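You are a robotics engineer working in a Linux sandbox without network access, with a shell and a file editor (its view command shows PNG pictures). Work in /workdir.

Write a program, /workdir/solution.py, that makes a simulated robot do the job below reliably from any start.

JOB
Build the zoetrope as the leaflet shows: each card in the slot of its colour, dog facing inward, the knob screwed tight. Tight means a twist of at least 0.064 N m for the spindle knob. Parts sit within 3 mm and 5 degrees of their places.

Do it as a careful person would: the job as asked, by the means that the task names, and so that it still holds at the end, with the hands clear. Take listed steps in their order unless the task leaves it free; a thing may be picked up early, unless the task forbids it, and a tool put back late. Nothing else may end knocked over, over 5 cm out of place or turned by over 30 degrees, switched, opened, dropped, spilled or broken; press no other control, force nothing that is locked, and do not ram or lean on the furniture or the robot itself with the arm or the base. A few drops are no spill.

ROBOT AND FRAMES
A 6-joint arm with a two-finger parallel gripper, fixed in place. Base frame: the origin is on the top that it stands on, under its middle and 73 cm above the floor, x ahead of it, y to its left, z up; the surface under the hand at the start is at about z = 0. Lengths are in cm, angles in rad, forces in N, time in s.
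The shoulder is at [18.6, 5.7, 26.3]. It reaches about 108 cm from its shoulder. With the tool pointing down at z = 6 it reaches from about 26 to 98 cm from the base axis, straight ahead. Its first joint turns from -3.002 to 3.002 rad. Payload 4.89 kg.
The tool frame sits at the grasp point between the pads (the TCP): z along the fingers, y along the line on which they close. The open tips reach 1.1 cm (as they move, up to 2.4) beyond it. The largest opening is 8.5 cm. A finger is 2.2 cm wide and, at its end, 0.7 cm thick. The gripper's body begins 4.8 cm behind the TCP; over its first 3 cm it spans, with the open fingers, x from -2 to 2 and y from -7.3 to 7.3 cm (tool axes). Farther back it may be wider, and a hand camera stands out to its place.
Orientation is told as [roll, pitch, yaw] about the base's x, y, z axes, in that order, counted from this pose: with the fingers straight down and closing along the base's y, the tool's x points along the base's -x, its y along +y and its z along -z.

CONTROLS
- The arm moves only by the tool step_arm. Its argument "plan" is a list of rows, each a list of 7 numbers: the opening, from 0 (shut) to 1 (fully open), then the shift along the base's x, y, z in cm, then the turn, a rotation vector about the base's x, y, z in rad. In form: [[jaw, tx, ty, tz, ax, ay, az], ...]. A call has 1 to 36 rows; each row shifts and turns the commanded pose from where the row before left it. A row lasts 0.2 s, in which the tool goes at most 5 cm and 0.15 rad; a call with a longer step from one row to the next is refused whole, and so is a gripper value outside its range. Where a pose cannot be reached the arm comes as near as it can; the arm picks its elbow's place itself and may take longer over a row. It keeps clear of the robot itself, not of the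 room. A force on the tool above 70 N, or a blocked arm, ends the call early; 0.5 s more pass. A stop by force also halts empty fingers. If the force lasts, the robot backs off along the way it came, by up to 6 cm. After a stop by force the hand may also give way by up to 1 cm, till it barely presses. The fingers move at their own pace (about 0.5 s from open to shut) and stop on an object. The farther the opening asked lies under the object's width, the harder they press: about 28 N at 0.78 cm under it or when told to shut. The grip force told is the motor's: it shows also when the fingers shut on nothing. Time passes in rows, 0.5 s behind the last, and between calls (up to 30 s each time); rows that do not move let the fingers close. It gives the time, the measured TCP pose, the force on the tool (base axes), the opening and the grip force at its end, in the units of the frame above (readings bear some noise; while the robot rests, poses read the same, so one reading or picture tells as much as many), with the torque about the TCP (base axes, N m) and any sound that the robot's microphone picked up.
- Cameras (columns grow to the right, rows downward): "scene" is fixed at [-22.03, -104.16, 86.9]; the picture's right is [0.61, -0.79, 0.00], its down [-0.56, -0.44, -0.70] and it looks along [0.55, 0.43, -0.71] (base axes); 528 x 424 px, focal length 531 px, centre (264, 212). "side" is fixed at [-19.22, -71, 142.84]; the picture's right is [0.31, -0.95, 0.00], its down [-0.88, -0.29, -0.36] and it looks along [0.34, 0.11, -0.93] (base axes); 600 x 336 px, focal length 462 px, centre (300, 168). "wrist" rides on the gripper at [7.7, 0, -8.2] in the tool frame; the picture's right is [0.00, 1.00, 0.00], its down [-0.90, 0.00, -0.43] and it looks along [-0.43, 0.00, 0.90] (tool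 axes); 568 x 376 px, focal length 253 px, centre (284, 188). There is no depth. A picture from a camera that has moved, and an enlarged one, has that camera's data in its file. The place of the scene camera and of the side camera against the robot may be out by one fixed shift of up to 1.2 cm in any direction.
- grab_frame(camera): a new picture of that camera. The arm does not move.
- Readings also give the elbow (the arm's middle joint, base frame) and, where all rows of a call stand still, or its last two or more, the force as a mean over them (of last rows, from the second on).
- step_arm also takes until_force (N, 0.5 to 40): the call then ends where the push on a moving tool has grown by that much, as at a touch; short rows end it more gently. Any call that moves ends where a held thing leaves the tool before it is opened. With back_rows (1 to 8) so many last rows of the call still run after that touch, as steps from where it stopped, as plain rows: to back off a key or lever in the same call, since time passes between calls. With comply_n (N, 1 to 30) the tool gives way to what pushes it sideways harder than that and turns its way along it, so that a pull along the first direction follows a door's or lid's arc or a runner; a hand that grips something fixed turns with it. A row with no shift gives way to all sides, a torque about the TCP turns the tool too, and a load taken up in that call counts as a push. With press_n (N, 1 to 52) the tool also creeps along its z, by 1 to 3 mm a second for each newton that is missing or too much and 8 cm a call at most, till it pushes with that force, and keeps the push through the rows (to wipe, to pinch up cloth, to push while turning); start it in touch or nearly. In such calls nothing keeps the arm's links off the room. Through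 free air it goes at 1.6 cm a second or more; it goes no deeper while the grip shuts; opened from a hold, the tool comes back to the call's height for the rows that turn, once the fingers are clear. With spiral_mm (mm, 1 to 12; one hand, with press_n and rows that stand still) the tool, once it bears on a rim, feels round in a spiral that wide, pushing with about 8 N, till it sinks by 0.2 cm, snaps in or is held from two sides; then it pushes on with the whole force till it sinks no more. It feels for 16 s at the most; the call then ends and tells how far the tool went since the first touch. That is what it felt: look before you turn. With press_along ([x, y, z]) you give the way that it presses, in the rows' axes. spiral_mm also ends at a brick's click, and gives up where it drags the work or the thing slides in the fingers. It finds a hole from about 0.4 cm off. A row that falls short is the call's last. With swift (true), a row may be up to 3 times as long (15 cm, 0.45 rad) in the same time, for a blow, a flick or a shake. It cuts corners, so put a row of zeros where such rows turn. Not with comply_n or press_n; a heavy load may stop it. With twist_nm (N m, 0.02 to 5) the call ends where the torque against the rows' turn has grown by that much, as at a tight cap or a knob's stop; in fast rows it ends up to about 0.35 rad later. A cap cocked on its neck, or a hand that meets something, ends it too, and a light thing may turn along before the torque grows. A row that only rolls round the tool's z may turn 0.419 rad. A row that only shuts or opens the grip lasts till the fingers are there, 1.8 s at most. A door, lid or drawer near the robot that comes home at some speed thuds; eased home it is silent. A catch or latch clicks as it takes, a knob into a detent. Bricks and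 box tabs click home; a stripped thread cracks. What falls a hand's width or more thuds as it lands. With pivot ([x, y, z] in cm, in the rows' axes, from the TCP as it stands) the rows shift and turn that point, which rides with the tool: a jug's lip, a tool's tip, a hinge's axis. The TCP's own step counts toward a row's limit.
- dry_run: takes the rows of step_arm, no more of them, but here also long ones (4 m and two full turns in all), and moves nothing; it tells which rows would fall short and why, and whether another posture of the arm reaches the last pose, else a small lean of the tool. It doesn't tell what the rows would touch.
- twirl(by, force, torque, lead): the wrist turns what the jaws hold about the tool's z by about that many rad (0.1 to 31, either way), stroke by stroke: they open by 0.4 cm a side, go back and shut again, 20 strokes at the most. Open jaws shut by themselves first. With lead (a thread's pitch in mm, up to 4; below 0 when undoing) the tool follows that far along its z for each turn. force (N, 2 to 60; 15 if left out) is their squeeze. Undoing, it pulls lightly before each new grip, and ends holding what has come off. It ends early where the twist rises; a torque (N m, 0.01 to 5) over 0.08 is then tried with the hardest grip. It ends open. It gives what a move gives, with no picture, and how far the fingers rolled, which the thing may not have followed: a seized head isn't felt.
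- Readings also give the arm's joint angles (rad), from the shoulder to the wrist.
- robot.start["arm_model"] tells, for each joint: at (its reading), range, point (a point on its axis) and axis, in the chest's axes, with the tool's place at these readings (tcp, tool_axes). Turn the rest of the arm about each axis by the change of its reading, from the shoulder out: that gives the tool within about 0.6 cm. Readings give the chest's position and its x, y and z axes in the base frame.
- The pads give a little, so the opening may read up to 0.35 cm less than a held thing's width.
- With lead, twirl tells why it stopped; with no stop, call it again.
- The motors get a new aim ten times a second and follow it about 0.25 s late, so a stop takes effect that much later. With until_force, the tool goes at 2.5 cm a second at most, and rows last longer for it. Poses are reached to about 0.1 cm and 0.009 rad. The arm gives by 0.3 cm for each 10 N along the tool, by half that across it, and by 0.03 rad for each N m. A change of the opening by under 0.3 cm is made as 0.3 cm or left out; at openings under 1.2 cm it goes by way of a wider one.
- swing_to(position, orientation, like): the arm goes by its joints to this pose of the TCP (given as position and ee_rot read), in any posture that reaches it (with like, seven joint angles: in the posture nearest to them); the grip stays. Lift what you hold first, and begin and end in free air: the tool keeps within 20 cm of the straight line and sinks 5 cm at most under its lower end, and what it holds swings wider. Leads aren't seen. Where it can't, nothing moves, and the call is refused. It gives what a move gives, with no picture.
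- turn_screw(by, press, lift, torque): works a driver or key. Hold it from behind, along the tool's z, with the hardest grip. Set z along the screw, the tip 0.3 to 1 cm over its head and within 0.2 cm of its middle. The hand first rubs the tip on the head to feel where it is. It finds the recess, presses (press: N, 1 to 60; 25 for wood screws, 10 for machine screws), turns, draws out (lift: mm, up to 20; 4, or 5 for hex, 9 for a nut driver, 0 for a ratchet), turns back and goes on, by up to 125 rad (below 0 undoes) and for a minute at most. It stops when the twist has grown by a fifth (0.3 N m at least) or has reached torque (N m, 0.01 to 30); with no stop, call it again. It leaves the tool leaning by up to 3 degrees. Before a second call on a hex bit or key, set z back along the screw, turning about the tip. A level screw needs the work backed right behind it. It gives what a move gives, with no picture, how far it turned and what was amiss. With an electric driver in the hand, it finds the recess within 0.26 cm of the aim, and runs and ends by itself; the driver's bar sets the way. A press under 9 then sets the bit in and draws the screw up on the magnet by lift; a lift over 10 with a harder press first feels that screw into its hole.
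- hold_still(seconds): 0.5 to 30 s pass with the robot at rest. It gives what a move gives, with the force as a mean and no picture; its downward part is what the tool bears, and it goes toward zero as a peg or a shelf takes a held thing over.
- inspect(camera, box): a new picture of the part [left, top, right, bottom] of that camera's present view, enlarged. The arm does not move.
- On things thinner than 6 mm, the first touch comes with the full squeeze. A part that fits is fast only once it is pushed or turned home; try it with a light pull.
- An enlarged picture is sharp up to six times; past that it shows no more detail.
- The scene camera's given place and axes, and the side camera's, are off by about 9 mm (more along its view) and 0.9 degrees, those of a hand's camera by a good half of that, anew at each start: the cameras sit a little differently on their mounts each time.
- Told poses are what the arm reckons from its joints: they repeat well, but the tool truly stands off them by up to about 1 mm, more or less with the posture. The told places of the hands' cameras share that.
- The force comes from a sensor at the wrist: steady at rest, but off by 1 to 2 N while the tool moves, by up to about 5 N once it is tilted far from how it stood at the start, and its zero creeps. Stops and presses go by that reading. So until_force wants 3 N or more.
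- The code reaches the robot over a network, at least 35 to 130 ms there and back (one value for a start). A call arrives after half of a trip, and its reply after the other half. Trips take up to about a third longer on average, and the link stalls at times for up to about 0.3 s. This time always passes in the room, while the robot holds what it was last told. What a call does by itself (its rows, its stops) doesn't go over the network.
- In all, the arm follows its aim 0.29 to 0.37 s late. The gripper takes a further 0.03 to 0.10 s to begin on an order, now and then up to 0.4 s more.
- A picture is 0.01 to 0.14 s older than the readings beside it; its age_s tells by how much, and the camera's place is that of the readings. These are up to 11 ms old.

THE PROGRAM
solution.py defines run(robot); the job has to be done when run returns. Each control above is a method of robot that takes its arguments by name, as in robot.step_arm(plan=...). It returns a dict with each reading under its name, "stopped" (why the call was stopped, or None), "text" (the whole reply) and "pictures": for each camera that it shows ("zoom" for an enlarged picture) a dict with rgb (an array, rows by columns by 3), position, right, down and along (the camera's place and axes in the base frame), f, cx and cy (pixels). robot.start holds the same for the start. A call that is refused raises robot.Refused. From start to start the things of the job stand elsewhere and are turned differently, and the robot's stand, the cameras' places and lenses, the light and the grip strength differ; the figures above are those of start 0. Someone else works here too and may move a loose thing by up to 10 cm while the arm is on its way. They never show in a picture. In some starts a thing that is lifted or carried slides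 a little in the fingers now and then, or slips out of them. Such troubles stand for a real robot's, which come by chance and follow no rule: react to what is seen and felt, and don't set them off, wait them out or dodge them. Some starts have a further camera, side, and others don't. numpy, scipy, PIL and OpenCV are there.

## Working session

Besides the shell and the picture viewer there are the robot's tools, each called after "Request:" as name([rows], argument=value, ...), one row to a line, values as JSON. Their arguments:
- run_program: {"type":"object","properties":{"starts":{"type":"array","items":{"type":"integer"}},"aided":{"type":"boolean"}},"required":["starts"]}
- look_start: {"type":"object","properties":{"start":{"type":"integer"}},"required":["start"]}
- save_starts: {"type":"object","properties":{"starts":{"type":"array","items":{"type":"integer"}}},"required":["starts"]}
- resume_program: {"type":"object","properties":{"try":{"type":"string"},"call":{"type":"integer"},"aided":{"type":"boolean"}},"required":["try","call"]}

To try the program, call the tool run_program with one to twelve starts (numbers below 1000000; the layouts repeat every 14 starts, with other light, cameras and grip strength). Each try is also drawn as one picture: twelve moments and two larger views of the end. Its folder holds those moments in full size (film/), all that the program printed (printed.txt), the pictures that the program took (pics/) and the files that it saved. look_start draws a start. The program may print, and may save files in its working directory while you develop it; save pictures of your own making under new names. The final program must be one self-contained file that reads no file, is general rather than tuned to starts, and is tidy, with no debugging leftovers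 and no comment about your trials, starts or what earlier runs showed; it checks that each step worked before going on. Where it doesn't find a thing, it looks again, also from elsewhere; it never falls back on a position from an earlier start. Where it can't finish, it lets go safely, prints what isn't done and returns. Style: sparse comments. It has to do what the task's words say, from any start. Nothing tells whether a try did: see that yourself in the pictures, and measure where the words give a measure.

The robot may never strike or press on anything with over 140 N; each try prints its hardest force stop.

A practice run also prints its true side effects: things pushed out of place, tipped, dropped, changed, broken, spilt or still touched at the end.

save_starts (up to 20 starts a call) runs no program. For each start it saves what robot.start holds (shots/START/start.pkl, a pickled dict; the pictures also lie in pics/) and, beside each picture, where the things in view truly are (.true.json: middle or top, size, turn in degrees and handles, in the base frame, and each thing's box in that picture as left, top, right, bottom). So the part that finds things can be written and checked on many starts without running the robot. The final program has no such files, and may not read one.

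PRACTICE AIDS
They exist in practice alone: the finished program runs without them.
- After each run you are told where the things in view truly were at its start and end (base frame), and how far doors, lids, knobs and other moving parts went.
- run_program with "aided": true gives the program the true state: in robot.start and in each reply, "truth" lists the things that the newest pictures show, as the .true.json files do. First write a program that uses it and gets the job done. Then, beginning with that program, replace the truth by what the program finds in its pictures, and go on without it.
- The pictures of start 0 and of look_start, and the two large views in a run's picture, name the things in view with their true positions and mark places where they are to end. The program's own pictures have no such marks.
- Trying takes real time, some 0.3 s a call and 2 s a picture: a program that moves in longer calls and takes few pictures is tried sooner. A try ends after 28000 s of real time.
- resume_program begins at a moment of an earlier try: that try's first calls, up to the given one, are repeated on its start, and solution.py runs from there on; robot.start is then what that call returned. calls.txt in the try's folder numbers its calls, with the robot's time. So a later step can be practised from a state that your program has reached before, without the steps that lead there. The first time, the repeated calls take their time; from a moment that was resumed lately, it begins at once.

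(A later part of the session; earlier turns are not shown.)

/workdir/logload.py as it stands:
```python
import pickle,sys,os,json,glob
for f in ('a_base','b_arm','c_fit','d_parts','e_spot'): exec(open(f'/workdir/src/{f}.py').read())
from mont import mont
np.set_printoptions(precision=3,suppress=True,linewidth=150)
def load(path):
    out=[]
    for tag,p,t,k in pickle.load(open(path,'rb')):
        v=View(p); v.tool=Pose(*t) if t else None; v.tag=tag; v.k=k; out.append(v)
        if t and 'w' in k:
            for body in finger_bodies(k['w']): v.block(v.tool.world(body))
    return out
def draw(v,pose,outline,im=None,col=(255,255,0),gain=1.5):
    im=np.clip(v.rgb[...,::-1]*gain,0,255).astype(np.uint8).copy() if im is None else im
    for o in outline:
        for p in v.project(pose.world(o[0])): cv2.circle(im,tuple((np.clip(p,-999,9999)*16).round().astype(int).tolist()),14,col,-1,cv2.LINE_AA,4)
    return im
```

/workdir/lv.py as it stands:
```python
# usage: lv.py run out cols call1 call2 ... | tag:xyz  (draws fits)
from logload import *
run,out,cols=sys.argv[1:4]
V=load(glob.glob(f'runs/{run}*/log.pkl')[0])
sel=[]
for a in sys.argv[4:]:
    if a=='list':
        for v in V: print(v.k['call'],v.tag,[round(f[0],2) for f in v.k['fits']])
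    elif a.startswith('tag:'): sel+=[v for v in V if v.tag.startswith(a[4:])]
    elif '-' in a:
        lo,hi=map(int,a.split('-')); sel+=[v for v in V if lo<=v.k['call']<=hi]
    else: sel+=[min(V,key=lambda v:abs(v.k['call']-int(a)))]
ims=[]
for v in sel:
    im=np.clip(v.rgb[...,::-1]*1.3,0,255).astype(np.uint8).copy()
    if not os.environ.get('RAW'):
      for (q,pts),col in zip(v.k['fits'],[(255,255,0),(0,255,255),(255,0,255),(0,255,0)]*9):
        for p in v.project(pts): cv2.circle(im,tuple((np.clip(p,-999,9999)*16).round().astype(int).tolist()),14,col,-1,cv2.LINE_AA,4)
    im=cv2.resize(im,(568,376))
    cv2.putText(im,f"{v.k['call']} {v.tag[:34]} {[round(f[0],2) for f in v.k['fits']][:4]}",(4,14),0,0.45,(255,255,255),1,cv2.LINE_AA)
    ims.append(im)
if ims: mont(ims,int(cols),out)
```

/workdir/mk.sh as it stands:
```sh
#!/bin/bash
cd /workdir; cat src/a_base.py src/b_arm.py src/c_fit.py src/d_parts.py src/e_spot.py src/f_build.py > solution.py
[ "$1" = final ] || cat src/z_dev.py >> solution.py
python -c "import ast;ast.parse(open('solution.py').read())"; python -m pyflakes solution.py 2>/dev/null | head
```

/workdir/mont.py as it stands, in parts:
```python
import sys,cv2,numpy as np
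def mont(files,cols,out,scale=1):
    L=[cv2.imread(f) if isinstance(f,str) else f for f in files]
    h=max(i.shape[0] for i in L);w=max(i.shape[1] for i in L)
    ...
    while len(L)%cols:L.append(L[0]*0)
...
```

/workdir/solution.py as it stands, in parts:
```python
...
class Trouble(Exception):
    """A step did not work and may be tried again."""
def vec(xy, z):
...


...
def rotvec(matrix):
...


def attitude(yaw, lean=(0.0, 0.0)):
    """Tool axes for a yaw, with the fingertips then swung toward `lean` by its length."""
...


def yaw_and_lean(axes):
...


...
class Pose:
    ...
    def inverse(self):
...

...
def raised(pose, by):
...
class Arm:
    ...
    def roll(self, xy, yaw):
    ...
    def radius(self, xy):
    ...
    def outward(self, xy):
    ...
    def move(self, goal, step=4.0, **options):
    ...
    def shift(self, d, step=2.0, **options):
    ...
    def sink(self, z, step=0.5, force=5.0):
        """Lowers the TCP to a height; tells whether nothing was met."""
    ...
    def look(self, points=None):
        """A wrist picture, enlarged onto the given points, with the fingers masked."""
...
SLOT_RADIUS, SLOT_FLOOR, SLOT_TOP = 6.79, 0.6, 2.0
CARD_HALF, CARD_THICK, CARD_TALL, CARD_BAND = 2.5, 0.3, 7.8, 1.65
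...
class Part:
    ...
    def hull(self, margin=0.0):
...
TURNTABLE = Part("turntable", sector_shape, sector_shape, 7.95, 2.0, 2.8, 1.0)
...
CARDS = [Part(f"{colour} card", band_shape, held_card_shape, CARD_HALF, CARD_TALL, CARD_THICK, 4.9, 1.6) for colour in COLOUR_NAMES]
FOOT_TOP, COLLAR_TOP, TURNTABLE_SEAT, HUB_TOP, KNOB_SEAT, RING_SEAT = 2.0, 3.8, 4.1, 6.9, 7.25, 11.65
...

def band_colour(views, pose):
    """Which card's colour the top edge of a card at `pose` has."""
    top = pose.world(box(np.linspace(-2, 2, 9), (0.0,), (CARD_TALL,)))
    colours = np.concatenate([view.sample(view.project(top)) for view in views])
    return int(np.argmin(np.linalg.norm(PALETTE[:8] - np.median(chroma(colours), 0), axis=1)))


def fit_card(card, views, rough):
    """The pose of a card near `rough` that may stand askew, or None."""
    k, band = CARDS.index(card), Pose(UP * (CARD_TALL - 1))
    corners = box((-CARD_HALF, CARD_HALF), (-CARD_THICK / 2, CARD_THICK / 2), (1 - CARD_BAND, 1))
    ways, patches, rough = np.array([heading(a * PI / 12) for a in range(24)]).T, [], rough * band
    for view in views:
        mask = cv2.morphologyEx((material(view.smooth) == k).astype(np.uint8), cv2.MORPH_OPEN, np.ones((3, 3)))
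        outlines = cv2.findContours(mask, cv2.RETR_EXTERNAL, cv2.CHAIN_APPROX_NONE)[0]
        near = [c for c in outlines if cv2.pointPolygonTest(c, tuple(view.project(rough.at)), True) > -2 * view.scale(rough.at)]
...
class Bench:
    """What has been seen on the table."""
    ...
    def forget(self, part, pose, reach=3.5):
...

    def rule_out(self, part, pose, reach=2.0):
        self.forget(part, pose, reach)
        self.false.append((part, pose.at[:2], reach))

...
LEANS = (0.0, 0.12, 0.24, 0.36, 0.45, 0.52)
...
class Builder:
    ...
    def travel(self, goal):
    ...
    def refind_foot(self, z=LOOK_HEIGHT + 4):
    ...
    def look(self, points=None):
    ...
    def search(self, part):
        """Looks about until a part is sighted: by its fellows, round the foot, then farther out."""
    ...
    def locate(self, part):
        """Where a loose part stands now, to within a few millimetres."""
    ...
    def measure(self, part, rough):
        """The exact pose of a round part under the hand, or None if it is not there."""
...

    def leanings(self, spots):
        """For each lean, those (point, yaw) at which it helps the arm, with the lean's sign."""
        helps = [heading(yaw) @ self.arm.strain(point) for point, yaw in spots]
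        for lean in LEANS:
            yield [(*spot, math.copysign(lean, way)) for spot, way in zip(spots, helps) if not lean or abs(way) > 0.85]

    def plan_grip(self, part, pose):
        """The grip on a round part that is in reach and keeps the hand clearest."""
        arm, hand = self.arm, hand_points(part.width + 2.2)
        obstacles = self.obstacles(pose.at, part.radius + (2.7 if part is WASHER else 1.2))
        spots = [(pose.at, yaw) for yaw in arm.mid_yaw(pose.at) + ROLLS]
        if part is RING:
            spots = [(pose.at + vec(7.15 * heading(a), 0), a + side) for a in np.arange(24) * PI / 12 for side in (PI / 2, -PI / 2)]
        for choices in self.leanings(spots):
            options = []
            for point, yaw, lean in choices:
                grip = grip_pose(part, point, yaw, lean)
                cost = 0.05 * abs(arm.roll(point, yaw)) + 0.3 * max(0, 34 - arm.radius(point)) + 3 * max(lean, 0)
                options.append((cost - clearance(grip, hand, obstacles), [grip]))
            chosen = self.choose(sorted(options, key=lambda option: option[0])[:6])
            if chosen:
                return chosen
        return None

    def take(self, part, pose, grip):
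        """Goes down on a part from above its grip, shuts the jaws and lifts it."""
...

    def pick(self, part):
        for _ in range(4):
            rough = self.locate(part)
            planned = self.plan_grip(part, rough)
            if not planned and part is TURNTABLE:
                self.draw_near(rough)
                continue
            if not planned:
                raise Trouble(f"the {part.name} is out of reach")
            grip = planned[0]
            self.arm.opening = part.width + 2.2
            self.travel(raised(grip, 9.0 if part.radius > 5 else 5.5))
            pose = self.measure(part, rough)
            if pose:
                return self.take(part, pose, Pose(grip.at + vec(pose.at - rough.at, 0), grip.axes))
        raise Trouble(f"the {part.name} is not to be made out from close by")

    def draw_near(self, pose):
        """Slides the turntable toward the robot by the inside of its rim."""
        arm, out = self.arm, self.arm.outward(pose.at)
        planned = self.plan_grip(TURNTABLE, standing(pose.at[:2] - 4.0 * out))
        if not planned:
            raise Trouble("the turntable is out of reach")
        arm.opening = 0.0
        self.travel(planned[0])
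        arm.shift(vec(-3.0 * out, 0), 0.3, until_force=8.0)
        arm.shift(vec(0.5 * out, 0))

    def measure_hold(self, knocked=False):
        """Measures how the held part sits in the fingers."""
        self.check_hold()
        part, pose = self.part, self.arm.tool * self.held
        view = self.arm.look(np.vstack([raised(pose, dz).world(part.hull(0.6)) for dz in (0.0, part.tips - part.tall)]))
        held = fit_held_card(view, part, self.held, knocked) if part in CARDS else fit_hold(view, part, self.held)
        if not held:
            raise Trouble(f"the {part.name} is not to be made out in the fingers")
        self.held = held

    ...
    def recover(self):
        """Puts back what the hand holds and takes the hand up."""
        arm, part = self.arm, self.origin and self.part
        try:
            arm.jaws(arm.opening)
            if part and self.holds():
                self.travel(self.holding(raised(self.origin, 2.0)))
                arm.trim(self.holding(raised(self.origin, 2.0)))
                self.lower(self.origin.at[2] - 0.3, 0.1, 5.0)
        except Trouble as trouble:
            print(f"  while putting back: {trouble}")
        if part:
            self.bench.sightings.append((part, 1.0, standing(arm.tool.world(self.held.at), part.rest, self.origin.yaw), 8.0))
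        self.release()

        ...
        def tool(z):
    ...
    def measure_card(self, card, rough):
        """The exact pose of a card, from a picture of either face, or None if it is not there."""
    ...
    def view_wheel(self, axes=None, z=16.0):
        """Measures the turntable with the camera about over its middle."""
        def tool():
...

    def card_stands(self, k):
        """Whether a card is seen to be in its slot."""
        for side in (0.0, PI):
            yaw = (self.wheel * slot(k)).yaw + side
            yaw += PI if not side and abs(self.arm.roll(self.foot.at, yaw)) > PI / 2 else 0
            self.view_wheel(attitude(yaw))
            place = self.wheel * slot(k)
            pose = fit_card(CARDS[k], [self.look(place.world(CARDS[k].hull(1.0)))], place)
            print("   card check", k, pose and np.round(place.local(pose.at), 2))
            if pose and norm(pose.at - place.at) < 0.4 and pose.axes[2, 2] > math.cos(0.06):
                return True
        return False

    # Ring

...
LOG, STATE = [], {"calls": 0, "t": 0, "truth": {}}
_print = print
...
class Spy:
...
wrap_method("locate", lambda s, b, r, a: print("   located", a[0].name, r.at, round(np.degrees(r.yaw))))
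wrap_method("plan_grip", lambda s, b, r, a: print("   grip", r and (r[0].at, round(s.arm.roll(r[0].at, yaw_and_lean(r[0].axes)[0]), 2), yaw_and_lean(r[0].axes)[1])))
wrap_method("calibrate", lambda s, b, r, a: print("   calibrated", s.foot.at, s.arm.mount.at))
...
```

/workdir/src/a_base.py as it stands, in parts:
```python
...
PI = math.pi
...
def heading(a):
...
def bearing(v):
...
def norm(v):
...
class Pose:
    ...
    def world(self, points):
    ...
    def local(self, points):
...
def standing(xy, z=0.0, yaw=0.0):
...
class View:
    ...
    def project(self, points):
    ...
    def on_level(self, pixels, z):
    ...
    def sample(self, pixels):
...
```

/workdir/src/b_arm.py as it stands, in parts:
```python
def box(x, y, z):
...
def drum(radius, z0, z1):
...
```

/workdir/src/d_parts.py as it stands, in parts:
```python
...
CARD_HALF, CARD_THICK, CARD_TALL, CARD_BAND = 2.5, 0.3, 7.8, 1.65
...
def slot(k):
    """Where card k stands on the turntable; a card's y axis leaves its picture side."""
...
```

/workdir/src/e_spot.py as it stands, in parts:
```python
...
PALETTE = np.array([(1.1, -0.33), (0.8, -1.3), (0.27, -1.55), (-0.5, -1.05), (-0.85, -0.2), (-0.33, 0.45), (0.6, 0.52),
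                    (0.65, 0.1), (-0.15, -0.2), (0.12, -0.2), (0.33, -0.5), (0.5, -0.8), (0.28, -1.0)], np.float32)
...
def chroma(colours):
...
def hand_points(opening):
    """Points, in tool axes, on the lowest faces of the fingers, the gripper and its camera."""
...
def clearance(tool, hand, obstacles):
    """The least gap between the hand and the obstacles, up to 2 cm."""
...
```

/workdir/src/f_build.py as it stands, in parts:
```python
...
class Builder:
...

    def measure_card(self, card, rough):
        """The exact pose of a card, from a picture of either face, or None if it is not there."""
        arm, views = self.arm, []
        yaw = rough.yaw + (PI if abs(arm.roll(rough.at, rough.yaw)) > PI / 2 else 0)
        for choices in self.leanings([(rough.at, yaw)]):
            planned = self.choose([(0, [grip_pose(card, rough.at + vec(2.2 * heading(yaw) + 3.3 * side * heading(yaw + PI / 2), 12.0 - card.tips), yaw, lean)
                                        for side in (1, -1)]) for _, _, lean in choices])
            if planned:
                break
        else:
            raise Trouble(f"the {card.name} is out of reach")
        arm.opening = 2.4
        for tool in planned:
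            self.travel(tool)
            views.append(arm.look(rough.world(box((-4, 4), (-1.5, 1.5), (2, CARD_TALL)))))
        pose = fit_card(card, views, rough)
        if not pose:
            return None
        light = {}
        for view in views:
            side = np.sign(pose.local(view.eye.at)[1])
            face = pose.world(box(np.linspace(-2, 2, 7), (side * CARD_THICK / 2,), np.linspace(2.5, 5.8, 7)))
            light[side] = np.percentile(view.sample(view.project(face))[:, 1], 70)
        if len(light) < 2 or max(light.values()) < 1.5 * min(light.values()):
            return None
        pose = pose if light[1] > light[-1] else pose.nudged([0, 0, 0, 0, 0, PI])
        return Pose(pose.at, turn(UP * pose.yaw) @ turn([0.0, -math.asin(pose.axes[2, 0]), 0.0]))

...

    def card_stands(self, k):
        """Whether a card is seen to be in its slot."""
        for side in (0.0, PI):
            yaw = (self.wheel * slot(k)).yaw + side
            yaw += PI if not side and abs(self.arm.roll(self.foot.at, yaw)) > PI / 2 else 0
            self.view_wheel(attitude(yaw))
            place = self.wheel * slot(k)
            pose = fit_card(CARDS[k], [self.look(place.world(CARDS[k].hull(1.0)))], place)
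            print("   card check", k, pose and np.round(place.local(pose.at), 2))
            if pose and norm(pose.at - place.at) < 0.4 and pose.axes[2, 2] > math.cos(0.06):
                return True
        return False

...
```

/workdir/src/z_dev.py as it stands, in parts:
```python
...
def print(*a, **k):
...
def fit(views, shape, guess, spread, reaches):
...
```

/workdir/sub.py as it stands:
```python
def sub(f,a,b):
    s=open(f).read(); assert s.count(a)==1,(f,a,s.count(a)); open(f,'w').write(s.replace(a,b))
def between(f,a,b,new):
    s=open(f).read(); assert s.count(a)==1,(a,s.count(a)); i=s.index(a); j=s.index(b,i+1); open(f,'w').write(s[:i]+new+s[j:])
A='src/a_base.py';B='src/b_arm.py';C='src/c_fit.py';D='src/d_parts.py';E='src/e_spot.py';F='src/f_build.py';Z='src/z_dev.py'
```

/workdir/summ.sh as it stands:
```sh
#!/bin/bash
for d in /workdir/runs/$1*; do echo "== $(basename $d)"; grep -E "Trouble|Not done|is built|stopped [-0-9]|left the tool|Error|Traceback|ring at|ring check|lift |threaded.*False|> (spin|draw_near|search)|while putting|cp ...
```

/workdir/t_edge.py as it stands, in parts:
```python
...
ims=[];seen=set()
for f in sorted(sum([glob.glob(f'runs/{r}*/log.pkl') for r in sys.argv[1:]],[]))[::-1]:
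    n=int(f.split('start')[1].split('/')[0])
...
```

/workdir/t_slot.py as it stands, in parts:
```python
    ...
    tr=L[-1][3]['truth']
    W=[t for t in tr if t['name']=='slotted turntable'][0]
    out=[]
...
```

```bash
cd /workdir; ./summ.sh 028 150 | grep -v -E "twists|cpu|lift |is built|ring at|ring check" | uniq | awk '{c[$0]++; print}' | head -90; python t_sl.py 028
```

```text
== 028_start54
[384 547s]   the red card stopped 0.9 cm above its seat
[434 606s]    ! ['heard: thud', 'stopped in row 3: the held thing left the tool; the commanded pose is '] [62.07, -27.8, 24.09] F [0.6, -0.7, -0.5] w 
[434 606s] Trouble with the orange card: it slipped out of the fingers
[440 612s]    NOTE after orange card | picture card [63.3, -28.4, 0.2] 90
[454 620s]  > search orange card
[511 682s]  > search orange card
[562 745s]  > search orange card
[616 810s]  > search orange card
[670 875s] Trouble with the orange card: the orange card is not where it seemed to be
[687 894s]  > search orange card
[763 988s] Trouble with the orange card: the orange card is nowhere to be seen
[774 997s]  > search orange card
[853 1092s] Trouble with the orange card: the orange card is nowhere to be seen
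[864 1101s] Not done: the orange card, the yellow card, the green card, the teal card, the blue card, the purple card, the pink card, the ring
== 028_start55
[180 157s]  > draw_near [ 96.43 -51.59   0.  ]
[248 184s]  > draw_near [104.43 -47.59   0.  ]
[284 184s] Trouble with the turntable: the turntable is out of reach
[293 202s]    threaded turntable False
[339 207s]  > draw_near [104.43 -47.99   0.  ]
[375 207s] Trouble with the turntable: the turntable is out of reach
[384 224s]    threaded turntable False
[436 238s]  > draw_near [104.43 -47.99   0.  ]
[472 238s] Trouble with the turntable: the turntable is out of reach
[481 255s]    threaded turntable False
[533 269s]  > draw_near [104.43 -47.59   0.  ]
[569 269s] Trouble with the turntable: the turntable is out of reach
[578 286s]    threaded turntable False
[578 286s] Not done: the turntable, the second washer, the knob, the red card, the orange card, the yellow card, the green card, the teal card, the bl
== 028_start56
[106 124s]   the collar stopped 5.3 cm above its seat
== 028_start57
[185 199s] Trouble with the turntable: the fingers met something on the way to the turntable
[195 214s]    threaded turntable False
[459 648s]  > search yellow card
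[524 731s]  > spin 3
== 028_start58
[196 242s]   the washer stopped 1.1 cm above its seat
== 028_start59
== 028_start60
[423 636s]  > search yellow card
[606 892s]   the blue card stopped 1.0 cm above its seat
== 028_start61
[329 481s]  > search red card
[583 756s] Not done: the orange card, the yellow card, the green card, the teal card, the blue card, the purple card, the pink card, the ring
== 028_start62
[307 466s]  > search red card
[477 686s]    ! ['stopped in row 5: the held thing left the tool; the commanded pose is '] [38.9, -84.51, 18.87] F [0.3, -0.2, -0.7] w 0.0
[477 686s] Trouble with the green card: it slipped out of the fingers
[574 796s]   the teal card stopped 1.1 cm above its seat
== 028_start63
[225 260s]   the washer stopped 1.1 cm above its seat
[590 842s]  > spin 5
[712 1014s]    ! ['heard: thud', 'stopped in row 7: the held thing left the tool; the commanded pose is '] [58.37, -10.21, 24.02] F [-0.3, -0.6, -0.3]
[712 1014s] Trouble with the pink card: it slipped out of the fingers
== 028_start64
[382 553s]    ! ['heard: thud', 'stopped in row 7: the held thing left the tool; the commanded pose is '] [29.58, -45.34, 24.11] F [-0.7, 0.6, 0.6] w 
[382 553s] Trouble with the red card: it slipped out of the fingers
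[668 943s]   the blue card stopped 1.0 cm above its seat
[688 970s]   the blue card stopped 1.0 cm above its seat
[705 993s]   the blue card stopped 1.1 cm above its seat
[720 1014s]   the blue card stopped 1.0 cm above its seat
[740 1041s]   the blue card stopped 1.1 cm above its seat
[852 1194s]   the pink card stopped 1.2 cm above its seat
== 028_start65
[403 600s]   the orange card stopped 1.1 cm above its seat
[523 759s]  > spin 4
028_start54/ orange card:OUT@['62.07', '-27.8', '24.09']
028_start55/
028_start56/
028_start57/
028_start58/ knob:0.4(err -0.1) teal card:1.9(err 0.0) blue card:2.0(err -0.0)
028_start59/ blue card:1.9(err -0.0) purple card:0.3(err 0.0)
028_start60/ red card:1.1(err -0.0)
028_start61/
028_start62/ green card:OUT@['38.9', '-84.51', '18.87'] pink card:1.0(err 0.0)
028_start63/ red card:0.5(err 0.0) purple card:1.4(err 0.1) pink card:OUT@['58.37', '-10.21', '24.02']
028_start64/ red card:OUT@['29.58', '-45.34', '24.11']
028_start65/ ring:0.8(err -0.1)
```

```bash
cd /workdir; sed -n '/> set_card 1/,$p' runs/028_start61/dev.txt | grep -v "fit <l" | cut -c1-190 | head -32; echo; grep -E "located turn|grip|draw_near" runs/028_start55/dev.txt | head -12 | cut -c1-150; grep -B8 "fingers met" runs/028_start57/dev.txt | cut -c1-200
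```

```text
[404 561s]  > set_card 1
[410 565s]    located orange card [ 29.98 -70.07   1.6 ] 88
[422 575s]  > take orange card [ 29.84 -70.15   1.67] [ 29.84 -70.15   8.99]
[435 592s]      fit sector_shape [ 15.89 -54.75   4.13] q=1.00
[436 592s]      hold change [-0.03  0.    0.07] [-0.    0.02  0.  ] w 0.27
[436 592s]      truth picture card [-0.01 -0.01 -0.07] tilt 0 mine 0.1
[439 600s]      lower 6.8 True 6.87 [ 0.   0.4 -1. ]
[445 609s]      lower 5.25 True 5.21 [ 0.4  0.1 -0.6]
[446 611s]    ! ['stopped in row 11: the force on the tool changed by as much as was ask'] [22.61, -56.24, 11.88] F [0.2, 0.3, 0.3] w 0.27
[446 611s]      lower 3.73 False 4.51 [0.2 0.3 0.3]
[452 616s]      fit sector_shape [ 15.87 -54.73   4.14] q=1.00
[453 616s]    card check 1 None
[456 618s]      fit sector_shape [ 15.88 -54.73   4.14] q=1.00
[457 618s]    card check 1 None
[457 618s]  > set_card 1
[465 624s]  > take orange card [ 22.56 -56.23   4.75] [ 22.56 -56.23  12.07]
[476 637s]      fit sector_shape [ 15.91 -54.74   4.12] q=1.00
[477 637s]      hold change [-0.05 -0.    0.11] [ 0.    0.07 -0.  ] w 0.27
[477 637s]      truth picture card [-0.01  0.02  0.05] tilt 0 mine 0.1
[480 645s]      lower 6.8 True 6.68 [-0.4  0.4 -0.9]
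[485 652s]      lower 5.25 True 5.23 [-0.1  0.9 -1.1]
[486 655s]    ! ['stopped in row 12: the force on the tool changed by as much as was ask'] [22.61, -56.26, 11.86] F [0.0, 0.2, -0.2] w 0.27
[486 655s]      lower 3.72 False 4.51 [ 0.   0.2 -0.2]
[492 660s]      fit sector_shape [ 15.9  -54.73   4.13] q=1.00
[493 660s]    card check 1 None
[496 662s]      fit sector_shape [ 15.88 -54.73   4.13] q=1.00
[497 662s]    card check 1 None
[497 662s]  > set_card 1
[505 668s]  > take orange card [ 22.46 -56.26   4.65] [ 22.47 -56.24  11.97]
[518 683s]      fit sector_shape [ 15.91 -54.74   4.12] q=1.00
[519 683s]      hold change [0.01 0.   0.  ] [-0.    0.23  0.  ] w 0.27
[519 683s]      truth picture card [ 0.03 -0.02 -0.  ] tilt 0 mine 0.4

[64 64s]    grip (array([ 57.5 , -18.8 ,   2.66]), -0.57, array([0., 0.]))
[99 108s]    grip (array([ 71.29, -44.12,   4.2 ]), -0.28, array([0., 0.]))
[144 157s]    located turntable [ 96.43 -51.59   0.  ] -48
[180 157s]    grip None
[180 157s]  > draw_near [ 96.43 -51.59   0.  ]
[199 157s]    grip (array([ 92.18, -49.31,   3.58]), -2.85, array([ 0.34, -0.13]))
[212 184s]    located turntable [104.43 -47.59   0.  ] -48
[248 184s]    grip None
[248 184s]  > draw_near [104.43 -47.59   0.  ]
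[284 184s]    grip None
[303 207s]    located turntable [104.43 -47.99   0.  ] -48
[339 207s]    grip None
[155 178s]      fit washer_shape [ 29.41 -48.13   3.8 ] q=0.81
[155 178s]    threaded washer True
[155 178s]  > thread turntable 4.1
[161 182s]    located turntable [ 43.82 -89.77   0.  ] -30
[175 182s]    grip (array([ 43.53, -89.3 ,   3.54]), -2.85, array([ 0.13, -0.2 ]))
[178 190s]      fit sector_shape [ 43.74 -89.93   0.09] q=1.00
[178 190s]  > take turntable [ 43.74 -89.93   0.09] [ 43.45 -89.46   3.54]
[185 199s]    ! ['stopped in row 9: the force on the tool changed by as much as was aske'] [43.42, -89.46, 4.15] F [-0.5, 0.6, 1.7] w 5.0
[185 199s] Trouble with the turntable: the fingers met something on the way to the turntable
```

```bash
cd /workdir; cat > t_col.py <<'EOF'
from logload import *
import re
# chroma of seated cards' top edge and of the band's faces in all check pictures
for f in sorted(sum([glob.glob(f'runs/{r}*/log.pkl') for r in sys.argv[1:]],[])):
    V={v.k['call']:v for v in load(f) if v.tag.startswith('card_stands')}
    out={}
    for m in re.finditer(r'\[(\d+) \d+s\]\s+card check (\d) (.*)',open(f.replace('log.pkl','dev.txt')).read()):
        v=V[int(m.group(1))]; k=int(m.group(2))
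        if k in out: continue
        W=[t for t in v.k['truth'] if t['name']=='slotted turntable'][0]
        place=standing(W['centre'],4.1,math.radians(W['yaw'])+PI/2)*slot(k)
        c=min((t for t in v.k['truth'] if t['name']=='picture card'),key=lambda t:norm(np.array(t['centre'][:2])-v.on_level(v.size/2,8.6)[:2]))
        pose=standing(c['centre'],4.7,math.radians(c['yaw']))
        top=v.sample(v.project(pose.world(box(np.linspace(-2,2,9),(0.,),(CARD_TALL,)))))
        ch=np.median(chroma(top),0); d=np.linalg.norm(PALETTE[:8]-ch,axis=1)
        out[k]=f"{k}:{ch[0]:.2f},{ch[1]:.2f}({np.delete(d,k).min()-d[k]:.2f})"
    print(f[9:16],*[out[k] for k in (0,1,2,6,7) if k in out])
EOF
python t_col.py 025 028; python lv.py 028_start61 /tmp/a.png 2 453 457
```

```text
start19 0:1.21,-0.35(0.60) 1:0.64,-1.00(0.32) 2:0.23,-1.50(0.54) 6:0.59,0.58(0.42) 7:0.58,0.17(0.26)
start26 0:1.05,-0.26(0.45) 1:0.70,-1.18(0.41) 2:0.22,-1.55(0.58) 6:0.50,0.57(0.38) 7:0.64,0.08(0.42)
start27 0:1.12,-0.19(0.41) 1:0.65,-1.00(0.34) 2:0.30,-1.58(0.54) 6:0.49,0.68(0.41) 7:0.59,0.23(0.15)
start29 0:1.06,-0.15(0.29) 1:0.64,-0.93(0.32) 2:0.27,-1.70(0.52) 6:0.56,0.65(0.42) 7:0.59,0.24(0.13)
start34 0:1.14,-0.28(0.55) 1:0.73,-1.11(0.43) 2:0.34,-1.46(0.37) 6:0.49,0.63(0.40) 7:0.60,0.19(0.22)
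start41 0:1.08,-0.13(0.28) 1:0.65,-0.92(0.33) 2:0.28,-1.47(0.46) 6:0.50,0.73(0.41) 7:0.58,0.25(0.11)
start42 0:1.09,-0.25(0.48) 1:0.72,-1.18(0.44) 2:0.19,-1.39(0.44) 6:0.49,0.63(0.40) 7:0.66,0.11(0.40)
start46 0:0.74,-0.14(-0.14) 1:0.59,-0.95(0.27) 2:0.17,-1.37(0.43) 6:0.50,0.59(0.39) 7:0.60,0.18(0.25)
start49 0:1.17,-0.31(0.59) 1:0.69,-1.06(0.38) 2:0.26,-1.58(0.58) 6:0.50,0.52(0.34) 7:0.70,0.02(0.41)
start50 0:1.06,-0.19(0.36) 1:0.63,-0.98(0.32) 2:0.24,-1.50(0.54) 6:0.51,0.56(0.38) 7:0.55,0.18(0.22)
start52 0:1.08,-0.20(0.39) 1:0.72,-1.11(0.42) 2:0.29,-1.49(0.47) 6:0.50,0.64(0.41) 7:0.59,0.19(0.21)
start53 0:1.08,-0.23(0.44) 1:0.67,-1.09(0.36) 2:0.31,-1.95(0.41) 6:0.50,0.63(0.40) 7:0.59,0.18(0.24)
start54 0:1.23,-0.30(0.57) 1:1.20,-0.39(-0.88)
start55
start56 0:1.16,-0.28(0.56) 1:0.43,-0.52(-0.21) 2:0.24,-1.37(0.38) 6:0.54,0.60(0.41) 7:0.69,0.07(0.40)
start57 0:1.11,-0.23(0.47) 1:0.67,-0.99(0.35) 2:0.25,-1.47(0.49) 6:0.58,0.54(0.42) 7:0.67,0.12(0.38)
start58 0:1.20,-0.35(0.61) 1:0.73,-1.09(0.43) 2:0.24,-1.37(0.38) 6:0.51,0.65(0.41) 7:0.61,0.18(0.25)
start59 0:0.13,-0.24(-0.35) 1:0.75,-1.12(0.46) 2:0.21,-1.34(0.37) 6:0.62,0.60(0.42) 7:0.74,0.08(0.37)
start60 0:1.09,-0.23(0.45) 1:0.65,-1.02(0.33) 2:0.23,-1.51(0.56) 6:0.54,0.56(0.40) 7:0.63,0.13(0.36)
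start61 0:0.90,-0.22(0.16) 1:0.23,-0.94(-0.06)
start62 0:1.03,-0.22(0.36) 1:0.75,-1.15(0.47) 2:0.34,-1.51(0.41) 6:0.53,0.63(0.41) 7:0.63,0.18(0.26)
start63 0:1.11,-0.26(0.52) 1:0.67,-1.07(0.37) 2:0.25,-1.49(0.51) 6:0.51,0.57(0.38) 7:1.25,-0.42(-0.62)
start64 0:-0.20,-0.14(-0.71) 1:0.61,-0.90(0.29) 2:0.22,-1.44(0.47) 6:0.53,0.61(0.41) 7:0.54,0.22(0.14)
start65 0:1.10,-0.16(0.35) 1:0.65,-0.94(0.33) 2:0.23,-1.44(0.47) 6:0.50,0.65(0.41) 7:0.69,0.13(0.35)
```

View /tmp/a.png

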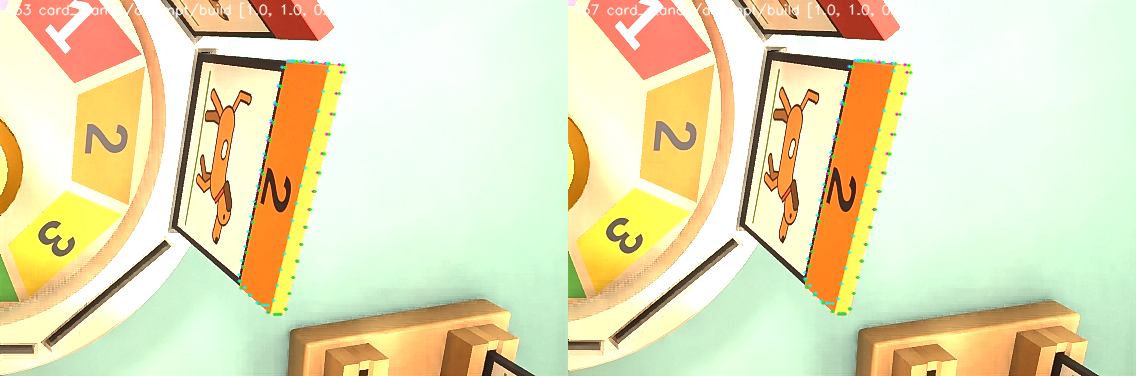

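```bash
cd /workdir; cat > t_col.py <<'EOF'
from logload import *
import re
res={n:[] for n in ('top','face','both')}
def margin(c,k):
    d=np.linalg.norm(PALETTE[:8]-np.median(chroma(c),0),axis=1); return np.delete(d,k).min()-d[k]
for f in sorted(sum([glob.glob(f'runs/{r}*/log.pkl') for r in sys.argv[1:]],[])):
    V=load(f); txt=open(f.replace('log.pkl','dev.txt')).read()
    marks=[(int(m.group(1)),int(m.group(2))) for m in re.finditer(r'\[(\d+) \d+s\]\s+> set_card (\d)',txt)]
    i=0
    while i<len(V):
        v=V[i]; i+=1
        if v.tag.startswith('measure_card'): views=[v,V[i]]; i+=1
        elif v.tag.startswith('card_stands'): views=[v]
        else: continue
        k=[b for a,b in marks if a<=v.k['call']][-1]
        q,pts=max(v.k['fits'],key=lambda a:a[0])
        if q<.6: continue
        mid=pts.mean(0); c=min((t for t in v.k['truth'] if t['name']=='picture card'),key=lambda t:norm(t['centre'][:2]-mid[:2]))
        pose,q=fit(views,band_shape,standing(c['centre'],c['centre'][2]-3.9,math.radians(c['yaw'])),(.3,.3,.1,.003,.003,.05),(.15,.1,.06))
        if q<.6: continue
        top=np.concatenate([w.sample(w.project(pose.world(box(np.linspace(-2,2,9),(0.,),(CARD_TALL,))))) for w in views])
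        face=np.concatenate([w.sample(w.project(pose.world(box(np.linspace(-2,2,9),(np.sign(pose.local(w.eye.at)[1])*.15,),(CARD_TALL-.5,CARD_TALL-1.))))) for w in views])
        for n,c in (('top',top),('face',face),('both',np.vstack([top,face]))): res[n].append((round(float(margin(c,k)),2),k,f[5:16],v.k['call'],len(views)))
for n in res: print(n,len(res[n]),sorted(res[n])[:9])
print('max',sorted(max(a,b) for a,b in zip(res['top'],res['face']))[:6])
EOF
python t_col.py 024 025 028
```

```text
top 505 [(-1.01, 1, '024_start31', 352, 1), (-1.01, 1, '024_start34', 394, 1), (-1.01, 1, '024_start41', 421, 1), (-1.01, 1, '025_start27', 451, 1), (-1.01, 1, '025_start41', 469, 1), (-1.01, 1, '025_start42', 448, 1), (-1.01, 1, '025_start52', 361, 1), (-1.01, 1, '025_start53', 383, 1), (-1.01, 1, '028_start57', 418, 1)]
face 505 [(-0.97, 1, '024_start29', 346, 1), (-0.97, 1, '024_start30', 330, 1), (-0.96, 1, '025_start29', 450, 1), (-0.95, 1, '024_start41', 421, 1), (-0.94, 1, '025_start41', 469, 1), (-0.94, 1, '025_start46', 363, 1), (-0.93, 6, '025_start26', 630, 1), (-0.93, 6, '028_start56', 645, 1), (-0.92, 4, '024_start30', 452, 1)]
both 505 [(-1.01, 1, '025_start29', 450, 1), (-1.0, 1, '024_start29', 346, 1), (-1.0, 1, '024_start30', 330, 1), (-0.99, 1, '024_start41', 421, 1), (-0.99, 1, '025_start46', 363, 1), (-0.97, 1, '025_start41', 469, 1), (-0.96, 1, '028_start64', 440, 1), (-0.93, 1, '028_start65', 372, 1), (-0.93, 6, '024_start33', 604, 1)]
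max [(-0.97, 1, '024_start29', 346, 1), (-0.97, 1, '024_start30', 330, 1), (-0.96, 1, '025_start29', 450, 1), (-0.95, 1, '024_start41', 421, 1), (-0.94, 1, '025_start41', 469, 1), (-0.94, 1, '025_start46', 363, 1)]
```

```bash
cd /workdir; sed -i "s/if a<=v.k\['call'\]/if a<v.k['call']/" t_col.py; python t_col.py 024 025 028
```

```text
top 505 [(-0.16, 1, '028_start61', 579, 1), (-0.11, 1, '028_start61', 583, 1), (-0.07, 1, '028_start61', 540, 1), (-0.06, 1, '028_start61', 453, 1), (-0.06, 1, '028_start61', 493, 1), (-0.05, 1, '028_start61', 457, 1), (-0.05, 1, '028_start61', 497, 1), (-0.05, 1, '028_start61', 536, 1), (0.09, 7, '024_start30', 627, 1)]
face 505 [(-0.1, 7, '028_start63', 776, 1), (-0.07, 7, '025_start49', 862, 1), (0.03, 7, '024_start31', 694, 1), (0.07, 6, '028_start63', 663, 2), (0.09, 6, '025_start49', 726, 2), (0.09, 7, '024_start28', 744, 1), (0.1, 7, '025_start26', 745, 1), (0.11, 6, '024_start40', 807, 2), (0.11, 6, '025_start26', 637, 2)]
both 505 [(-0.06, 7, '028_start63', 776, 1), (-0.04, 7, '025_start49', 862, 1), (0.12, 7, '024_start31', 694, 1), (0.14, 7, '024_start28', 744, 1), (0.14, 7, '025_start26', 745, 1), (0.16, 6, '025_start49', 726, 2), (0.18, 7, '028_start65', 719, 1), (0.19, 6, '028_start60', 636, 2), (0.21, 6, '028_start57', 739, 1)]
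max [(0.25, 7, '025_start41', 848, 1), (0.26, 7, '024_start30', 627, 1), (0.28, 6, '028_start56', 652, 2), (0.28, 7, '025_start27', 764, 1), (0.3, 7, '025_start29', 879, 1), (0.31, 6, '025_start19', 594, 2)]
```

```bash
cd /workdir; python - <<'EOF'
from sub import *
between(E,'def band_colour','def fit_card','''def band_colour(views, pose):
    """Which card's colour the band at `pose` has, by its top edge or by its faces, whichever tells more clearly."""
    readings = []
    for out, heights in ((0.0, (CARD_TALL,)), (CARD_THICK / 2, (CARD_TALL - 0.5, CARD_TALL - 1.0))):
        spots = [box(np.linspace(-2, 2, 9), (out * np.sign(pose.local(view.eye.at)[1]),), heights) for view in views]
        colours = np.concatenate([view.sample(view.project(pose.world(points))) for view, points in zip(views, spots)])
        apart = np.linalg.norm(PALETTE[:8] - np.median(chroma(colours), 0), axis=1)
        readings.append((np.diff(np.sort(apart))[0], int(apart.argmin())))
    return max(readings)[1]


''')
between(F,'    def card_stands','    # Ring','''    def card_stands(self, k):
        """Whether a card is seen to be in its slot."""
        def seated(pose):
            print("   card check", k, pose and np.round(place.local(pose.at), 2))
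            return pose is not None and norm(pose.at - place.at) < 0.4 and norm(rotvec(pose.axes @ place.axes.T)) < 0.08

        card, yaw = CARDS[k], (self.wheel * slot(k)).yaw
        if card not in self.brought:
            return False
        self.view_wheel(attitude(yaw + (PI if abs(self.arm.roll(self.foot.at, yaw)) > PI / 2 else 0)))
        place = self.wheel * slot(k)
        return seated(fit_card(card, [self.look(place.world(card.hull(1.0)))], place)) or seated(self.measure_card(card, place))

''')
sub(F,'''    def leanings(self, spots):''','''    def leanings(self, spots, leans=LEANS):''')
sub(F,"        for lean in LEANS:","        for lean in leans:")
sub(F,"def plan_grip(self, part, pose):","def plan_grip(self, part, pose, leans=LEANS):")
sub(F,"for choices in self.leanings(spots):","for choices in self.leanings(spots, leans):")
sub(F,'''            if chosen:
                return chosen
        return None

    def take''','''            if chosen:
                return chosen[0]
        return None

    def take''')
between(F,'    def pick(self, part):','    def measure_hold','''    def pick(self, part):
        arm = self.arm
        for _ in range(6):
            rough = self.locate(part)
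            grip = self.plan_grip(part, rough)
            too_far = not grip and part is TURNTABLE
            if too_far:
                grip = self.plan_grip(part, standing(rough.at[:2] - 6.1 * arm.outward(rough.at), SLOT_TOP - 0.5), LEANS + (0.64, 0.76))
            if not grip:
                raise Trouble(f"the {part.name} is out of reach")
            arm.opening = 0.0 if too_far else part.width + 2.2
            self.travel(raised(grip, 9.0 if part.radius > 5 else 5.5))
            pose = self.measure(part, rough)
            if pose:
                grip = Pose(grip.at + vec(pose.at - rough.at, 0), grip.axes)
                if not too_far:
                    return self.take(part, pose, grip)
                self.draw_near(pose, grip)
        raise Trouble(f"the {part.name} is not to be made out from close by")

    def draw_near(self, pose, over_rim):
        """Slides the turntable toward the robot with the fingertips pressed on its rim."""
        arm, way = self.arm, -self.arm.outward(pose.at) * max(3.0, self.arm.radius(pose.at) - 101.5)
        self.travel(over_rim)
        arm.sink(over_rim.at[2] - 1.5, 0.1, 3.0)
        arm.shift(vec(way, 0), 0.3, press_n=4.0, press_along=[0.0, 0.0, -1.0])
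        self.bench.move(TURNTABLE, pose, Pose(pose.at + vec(way, 0), pose.axes))

''')
sub(E,'''    def rule_out(self''','''    def move(self, part, pose, new_pose):
        self.forget(part, pose)
        self.sightings.append((part, 1.0, new_pose, 8.0))

    def rule_out(self''')
sub(F,"self.bench.sightings.append((part, 1.0, standing(arm.tool.world(self.held.at), part.rest, self.origin.yaw), 8.0))","self.bench.move(part, self.origin, standing(arm.tool.world(self.held.at), part.rest, self.origin.yaw))")
sub(Z,'''print("   grip", r and (r[0].at, round(s.arm.roll(r[0].at, yaw_and_lean(r[0].axes)[0]), 2), yaw_and_lean(r[0].axes)[1]))''','''print("   grip", r and (r.at, round(s.arm.roll(r.at, yaw_and_lean(r.axes)[0]), 2), yaw_and_lean(r.axes)[1]))''')
EOF
cat > res.py <<'EOF'
# usage: res.py run 'body'  -> solution.py = dev build + a harness that restores the calibration of that run and runs body with b = Builder
from logload import *
import subprocess,re
run,body=sys.argv[1:3]
V=load(f'runs/{run}/log.pkl'); v=[v for v in V if v.tag.startswith('overlook/survey')][0]
m=v.tool.inverse()*v.eye
foot=re.search(r'calibrated \[(.*?)\]',open(f'runs/{run}/dev.txt').read()).group(1).split()
subprocess.run('./mk.sh')
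open('solution.py','a').write(f'''

def run(robot):
    robot = Spy(robot)
    robot.start = dict(robot.start); robot.start["pictures"] = {{"wrist": robot.grab_frame(camera="wrist")["pictures"]["wrist"], "scene": robot.grab_frame(camera="scene")["pictures"]["scene"]}}
    robot.start.setdefault("arm_model", {{"point": [[6.0, 0, 0]], "axis": [0, [0.9435, -0.3313, 0.0]], "tcp": [2.83, -49.46, 9.27], "range": [[-3.05433, 3.05433]]}})
    b = Builder(robot); arm = b.arm
    arm.mount = Pose({m.at.tolist()}, np.array({m.axes.tolist()}))
    b.foot = standing(({foot[0]}, {foot[1]}))
    def wheel_on():
        b.top = 12.5; b.wheel = standing(b.foot.at, TURNTABLE_SEAT); b.refind_foot(); b.view_wheel()
    def survey():
        b.bench = Bench(b.foot.at); b.survey()
    def truth(name):
        b.arm.look()
        for t in STATE.get("last", []):
            if name in t["name"]: print("   NOTE", t["name"], t["centre"], t["yaw"], t["tilt"])
    try:
'''+''.join('        '+l+'\n' for l in body.split('\n'))+'''    except Exception:
        import traceback; print(traceback.format_exc()); _print("CRASH")
    finally:
        pickle.dump(LOG, open("log.pkl", "wb"))
''')
EOF
python res.py 028_start55 'arm.rise(26); survey()
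print(b.attempt("turntable", b.thread, b.threaded, TURNTABLE, TURNTABLE_SEAT))'
```

```text
(no output)
```

Request:
resume_program(try="028_start55", call=212, aided=true)

```text
start 55: the program ran to its end; ended at 310 s after 177 calls; force stops 0; side effects: none; picture: runs/029_start55/film.png
truly, at the start (base frame, cm): zoetrope foot middle [64.4, -28.7, 4.1], turned -179.0 degrees; picture card middle [59.7, -10.0, 5.5], turned -50.0 degrees; picture card middle [80.8, -33.6, 5.5], turned -51.0 degrees; picture card middle [58.4, -0.6, 5.5], turned -50.0 degrees; picture card middle [89.7, -36.7, 5.5], turned -51.0 degrees; picture card middle [54.6, -3.8, 5.5], turned -50.0 degrees; picture card middle [84.7, -30.5, 5.5], turned -51.0 degrees; picture card middle [85.8, -39.8, 5.5], turned -51.0 degrees; picture card middle [63.5, -6.8, 5.5], turned -50.0 degrees; slotted turntable middle [96.4, -51.4, 1.4], turned -137.0 degrees; rim ring middle [44.0, 10.4, 0.7], turned -41.0 degrees; bearing collar middle [57.5, -18.8, 0.9], turned -140.0 degrees; nylon washer middle [71.3, -44.1, 2.3], turned 105.0 degrees; nylon washer middle [72.7, -49.5, 2.3], turned 105.0 degrees; spindle knob middle [74.1, -17.4, 1.2], turned 41.0 degrees; card rack middle [59.1, -5.3, 1.5], turned -50.0 degrees
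truly, at the end (base frame, cm): zoetrope foot middle [64.5, -28.8, 4.1], turned -179.0 degrees; picture card middle [59.7, -10.0, 5.5], turned -50.0 degrees; picture card middle [78.5, -32.4, 5.5], turned -61.0 degrees; picture card middle [58.4, -0.6, 5.5], turned -50.0 degrees; picture card middle [86.7, -36.8, 5.5], turned -61.0 degrees; picture card middle [54.6, -3.8, 5.5], turned -50.0 degrees; picture card middle [82.9, -29.9, 5.5], turned -61.0 degrees; picture card middle [82.1, -38.8, 6.0], turned -61.0 degrees; picture card middle [63.5, -6.8, 5.5], turned -50.0 degrees; slotted turntable middle [64.5, -28.8, 5.5], turned -135.0 degrees; rim ring middle [44.0, 10.4, 0.7], turned -41.0 degrees; bearing collar middle [64.5, -28.8, 2.9], turned -104.0 degrees; nylon washer middle [64.5, -28.7, 4.0], turned 120.0 degrees; nylon washer middle [72.7, -49.5, 2.3], turned 105.0 degrees; spindle knob middle [74.1, -17.4, 1.2], turned 41.0 degrees; card rack middle [82.6, -34.5, 1.5], turned -61.0 degrees
```

```bash
cd /workdir; cut -c1-200 runs/029_start55/dev.txt | head -40; python - <<'EOF'
from logload import *
for tag,p,t,k in pickle.load(open('runs/029_start55/log.pkl','rb')):
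    print(k['call'],tag[:20],np.round(t[0],1),[(x['name'][-5:],x['centre'][:2]) for x in k['truth'] if x['name'] in('card rack','slotted turntable') and x['centre'][0]>70])
EOF
```

```text
[3 186s]    ! ['out of reach, approached as far as the arm can: row 2 (row 2: joint 3 '] [83.97, -44.37, 24.89] F [0.1, 0.3, -0.1] w 8.51
[3 186s]  > survey
[16 202s]  > thread turntable 4.1
[26 208s]    located turntable [104.43 -47.59   0.  ] -48
[62 208s]    grip None
[94 208s]    grip (array([ 97.82, -44.6 ,   5.08]), -2.85, array([ 0.5 , -0.15]))
[96 220s]      fit sector_shape [104.28 -47.67   0.04] q=1.00
[96 220s]  > draw_near [104.28 -47.67   0.04] [ 97.68 -44.68   5.08]
[99 227s]    ! ['stopped in row 9: the force on the tool changed by as much as was aske'] [97.71, -44.61, 4.57] F [-0.1, 0.1, 1.0] w 0.0
[114 249s]    located turntable [ 97.23 -44.39   0.  ] -42
[139 249s]    grip (array([ 96.21, -44.38,   3.59]), -2.56, array([ 0.45, -0.  ]))
[142 258s]      fit sector_shape [ 97.35 -44.14   0.03] q=0.99
[142 258s]  > take turntable [ 97.35 -44.14   0.03] [ 96.33 -44.13   3.59]
[156 279s]      fit <lambda> [ 64.08 -28.86  11.88] q=1.00
[156 279s]      hold change [-0.    0.    0.02] [ 0.07  0.06 -0.02] w 2.81
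[156 279s]      truth slotted turntable [-0.02 -0.01 -0.09] tilt 0 mine 0.3
[169 295s]      lower 7.4 True 7.42 [ 0.4  0.3 -0.7]
[170 298s]      lower 4.6 True 4.68 [-0.2  0.5 -1. ]
[171 300s]    ! ['stopped in row 11: the force on the tool changed by as much as was ask'] [63.48, -28.68, 7.76] F [-0.2, 0.2, 1.3] w 2.81
[171 300s]      lower 3.1 False 4.12 [-0.2  0.2  1.3]
[176 309s]      fit sector_shape [ 64.5  -28.78   4.13] q=1.00
[177 309s]      fit sector_shape [ 64.5  -28.78   4.13] q=1.00
[177 309s]    threaded turntable True
[177 309s] True
6 overlook/survey [ 64.3 -28.8  34.1] [('table', [104.3, -47.6])]
9 overlook/survey [ 64.5 -28.8  34. ] [('table', [104.3, -47.6])]
12 overlook/survey [ 64.5 -28.8  34. ] [('table', [104.3, -47.6])]
15 overlook/survey [ 64.5 -28.8  34. ] [('table', [104.3, -47.6])]
26 overlook/locate [ 86.6 -38.8  21.9] [('table', [104.3, -47.6]), (' rack', [85.3, -35.1])]
96 measure/pick/thread [ 97.9 -44.6  14. ] [('table', [104.3, -47.6]), (' rack', [85.3, -35.1])]
104 overlook/locate [ 80.8 -33.9  21.8] [('table', [97.4, -44.1]), (' rack', [82.6, -34.5])]
107 overlook/locate [ 80.8 -34.1  22. ] [('table', [97.4, -44.1]), (' rack', [82.6, -34.5])]
114 overlook/locate [ 86.8 -39.   22. ] [('table', [97.4, -44.1]), (' rack', [82.6, -34.5])]
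142 measure/pick/thread [ 96.3 -44.5  12.6] [('table', [97.4, -44.1]), (' rack', [82.6, -34.5])]
156 measure_hold/over_sp [ 63.4 -28.8  13.3] [(' rack', [82.6, -34.5])]
176 measure/measure_stan [ 64.5 -28.9  17.1] [(' rack', [82.6, -34.5])]
177 measure/threaded [ 64.5 -28.9  17.1] [(' rack', [82.6, -34.5])]
```

```bash
cd /workdir; python - <<'EOF'
from sub import *
between(F,'    def draw_near','    def measure_hold','''    def draw_near(self, pose, over_rim):
        """Slides the turntable toward the robot, the clearest way, with the fingertips pressed on its rim."""
        arm, obstacles = self.arm, self.obstacles(pose.at, TURNTABLE.radius + 1.2)
        bodies = np.vstack([hand_points(0.0), over_rim.local(pose.world(drum(TURNTABLE.radius, 0.0, 0.0)))])
        ways = [vec(-3.2 / math.cos(a) * heading(bearing(arm.outward(pose.at)) + a), 0) for a in (0, 0.3, -0.3, 0.6, -0.6, 0.9, -0.9)]
        way = max(ways, key=lambda d: sum(clearance(Pose(over_rim.at + k * d, over_rim.axes), bodies, obstacles) / k for k in (1, 2, 3)))
        self.travel(over_rim)
        arm.sink(over_rim.at[2] - 1.5, 0.1, 3.0)
        arm.shift(way, 0.3, press_n=4.0, press_along=[0.0, 0.0, -1.0])
        self.bench.move(TURNTABLE, pose, Pose(pose.at + way, pose.axes))

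''')
EOF
python res.py 028_start55 'arm.rise(26); survey()
print(b.attempt("turntable", b.thread, b.threaded, TURNTABLE, TURNTABLE_SEAT))'
```

```text
(no output)
```

Request:
resume_program(try="028_start55", call=212, aided=true)

```text
start 55: the program ran to its end; ended at 330 s after 246 calls; force stops 0; side effects: none; picture: runs/030_start55/film.png
truly, at the start (base frame, cm): zoetrope foot middle [64.4, -28.7, 4.1], turned -179.0 degrees; picture card middle [59.7, -10.0, 5.5], turned -50.0 degrees; picture card middle [80.8, -33.6, 5.5], turned -51.0 degrees; picture card middle [58.4, -0.6, 5.5], turned -50.0 degrees; picture card middle [89.7, -36.7, 5.5], turned -51.0 degrees; picture card middle [54.6, -3.8, 5.5], turned -50.0 degrees; picture card middle [84.7, -30.5, 5.5], turned -51.0 degrees; picture card middle [85.8, -39.8, 5.5], turned -51.0 degrees; picture card middle [63.5, -6.8, 5.5], turned -50.0 degrees; slotted turntable middle [96.4, -51.4, 1.4], turned -137.0 degrees; rim ring middle [44.0, 10.4, 0.7], turned -41.0 degrees; bearing collar middle [57.5, -18.8, 0.9], turned -140.0 degrees; nylon washer middle [71.3, -44.1, 2.3], turned 105.0 degrees; nylon washer middle [72.7, -49.5, 2.3], turned 105.0 degrees; spindle knob middle [74.1, -17.4, 1.2], turned 41.0 degrees; card rack middle [59.1, -5.3, 1.5], turned -50.0 degrees
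truly, at the end (base frame, cm): zoetrope foot middle [64.5, -28.8, 4.1], turned -179.0 degrees; picture card middle [59.7, -10.0, 5.5], turned -50.0 degrees; picture card middle [79.8, -33.4, 5.5], turned -57.0 degrees; picture card middle [58.4, -0.6, 5.5], turned -50.0 degrees; picture card middle [88.3, -37.2, 5.5], turned -57.0 degrees; picture card middle [54.6, -3.8, 5.5], turned -50.0 degrees; picture card middle [83.9, -30.6, 5.5], turned -57.0 degrees; picture card middle [84.1, -40.0, 5.5], turned -57.0 degrees; picture card middle [63.5, -6.8, 5.5], turned -50.0 degrees; slotted turntable middle [64.4, -28.8, 5.5], turned -131.0 degrees; rim ring middle [44.0, 10.4, 0.7], turned -41.0 degrees; nylon washer middle [64.4, -28.7, 4.0], turned 119.0 degrees; nylon washer middle [72.7, -49.5, 2.3], turned 105.0 degrees; spindle knob middle [74.1, -17.4, 1.2], turned 41.0 degrees; peg block middle [72.0, -46.8, 1.3], turned -75.0 degrees; card rack middle [84.0, -35.3, 1.5], turned -57.0 degrees
```

```bash
cd /workdir; grep -E "draw_near|take|grip|Trouble|threaded" runs/030_start55/dev.txt | cut -c1-200 | head -40
```

```text
[62 208s]    grip None
[94 208s]    grip (array([ 97.83, -44.98,   5.08]), -2.85, array([ 0.5 , -0.15]))
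[96 220s]  > draw_near [104.29 -47.65   0.01] [ 97.69 -44.64   5.08]
[152 248s]    grip None
[171 248s]    grip (array([ 95.72, -42.36,   5.08]), -2.85, array([ 0.35, -0.1 ]))
[173 259s]  > draw_near [101.93 -45.04   0.03] [ 95.62 -42.21   5.08]
[218 278s]    grip (array([ 96.52, -46.43,   3.58]), -2.85, array([ 0.5 , -0.16]))
[221 289s]  > take turntable [ 97.49 -46.74   0.03] [ 96.38 -46.39   3.58]
[246 329s]    threaded turntable True
```

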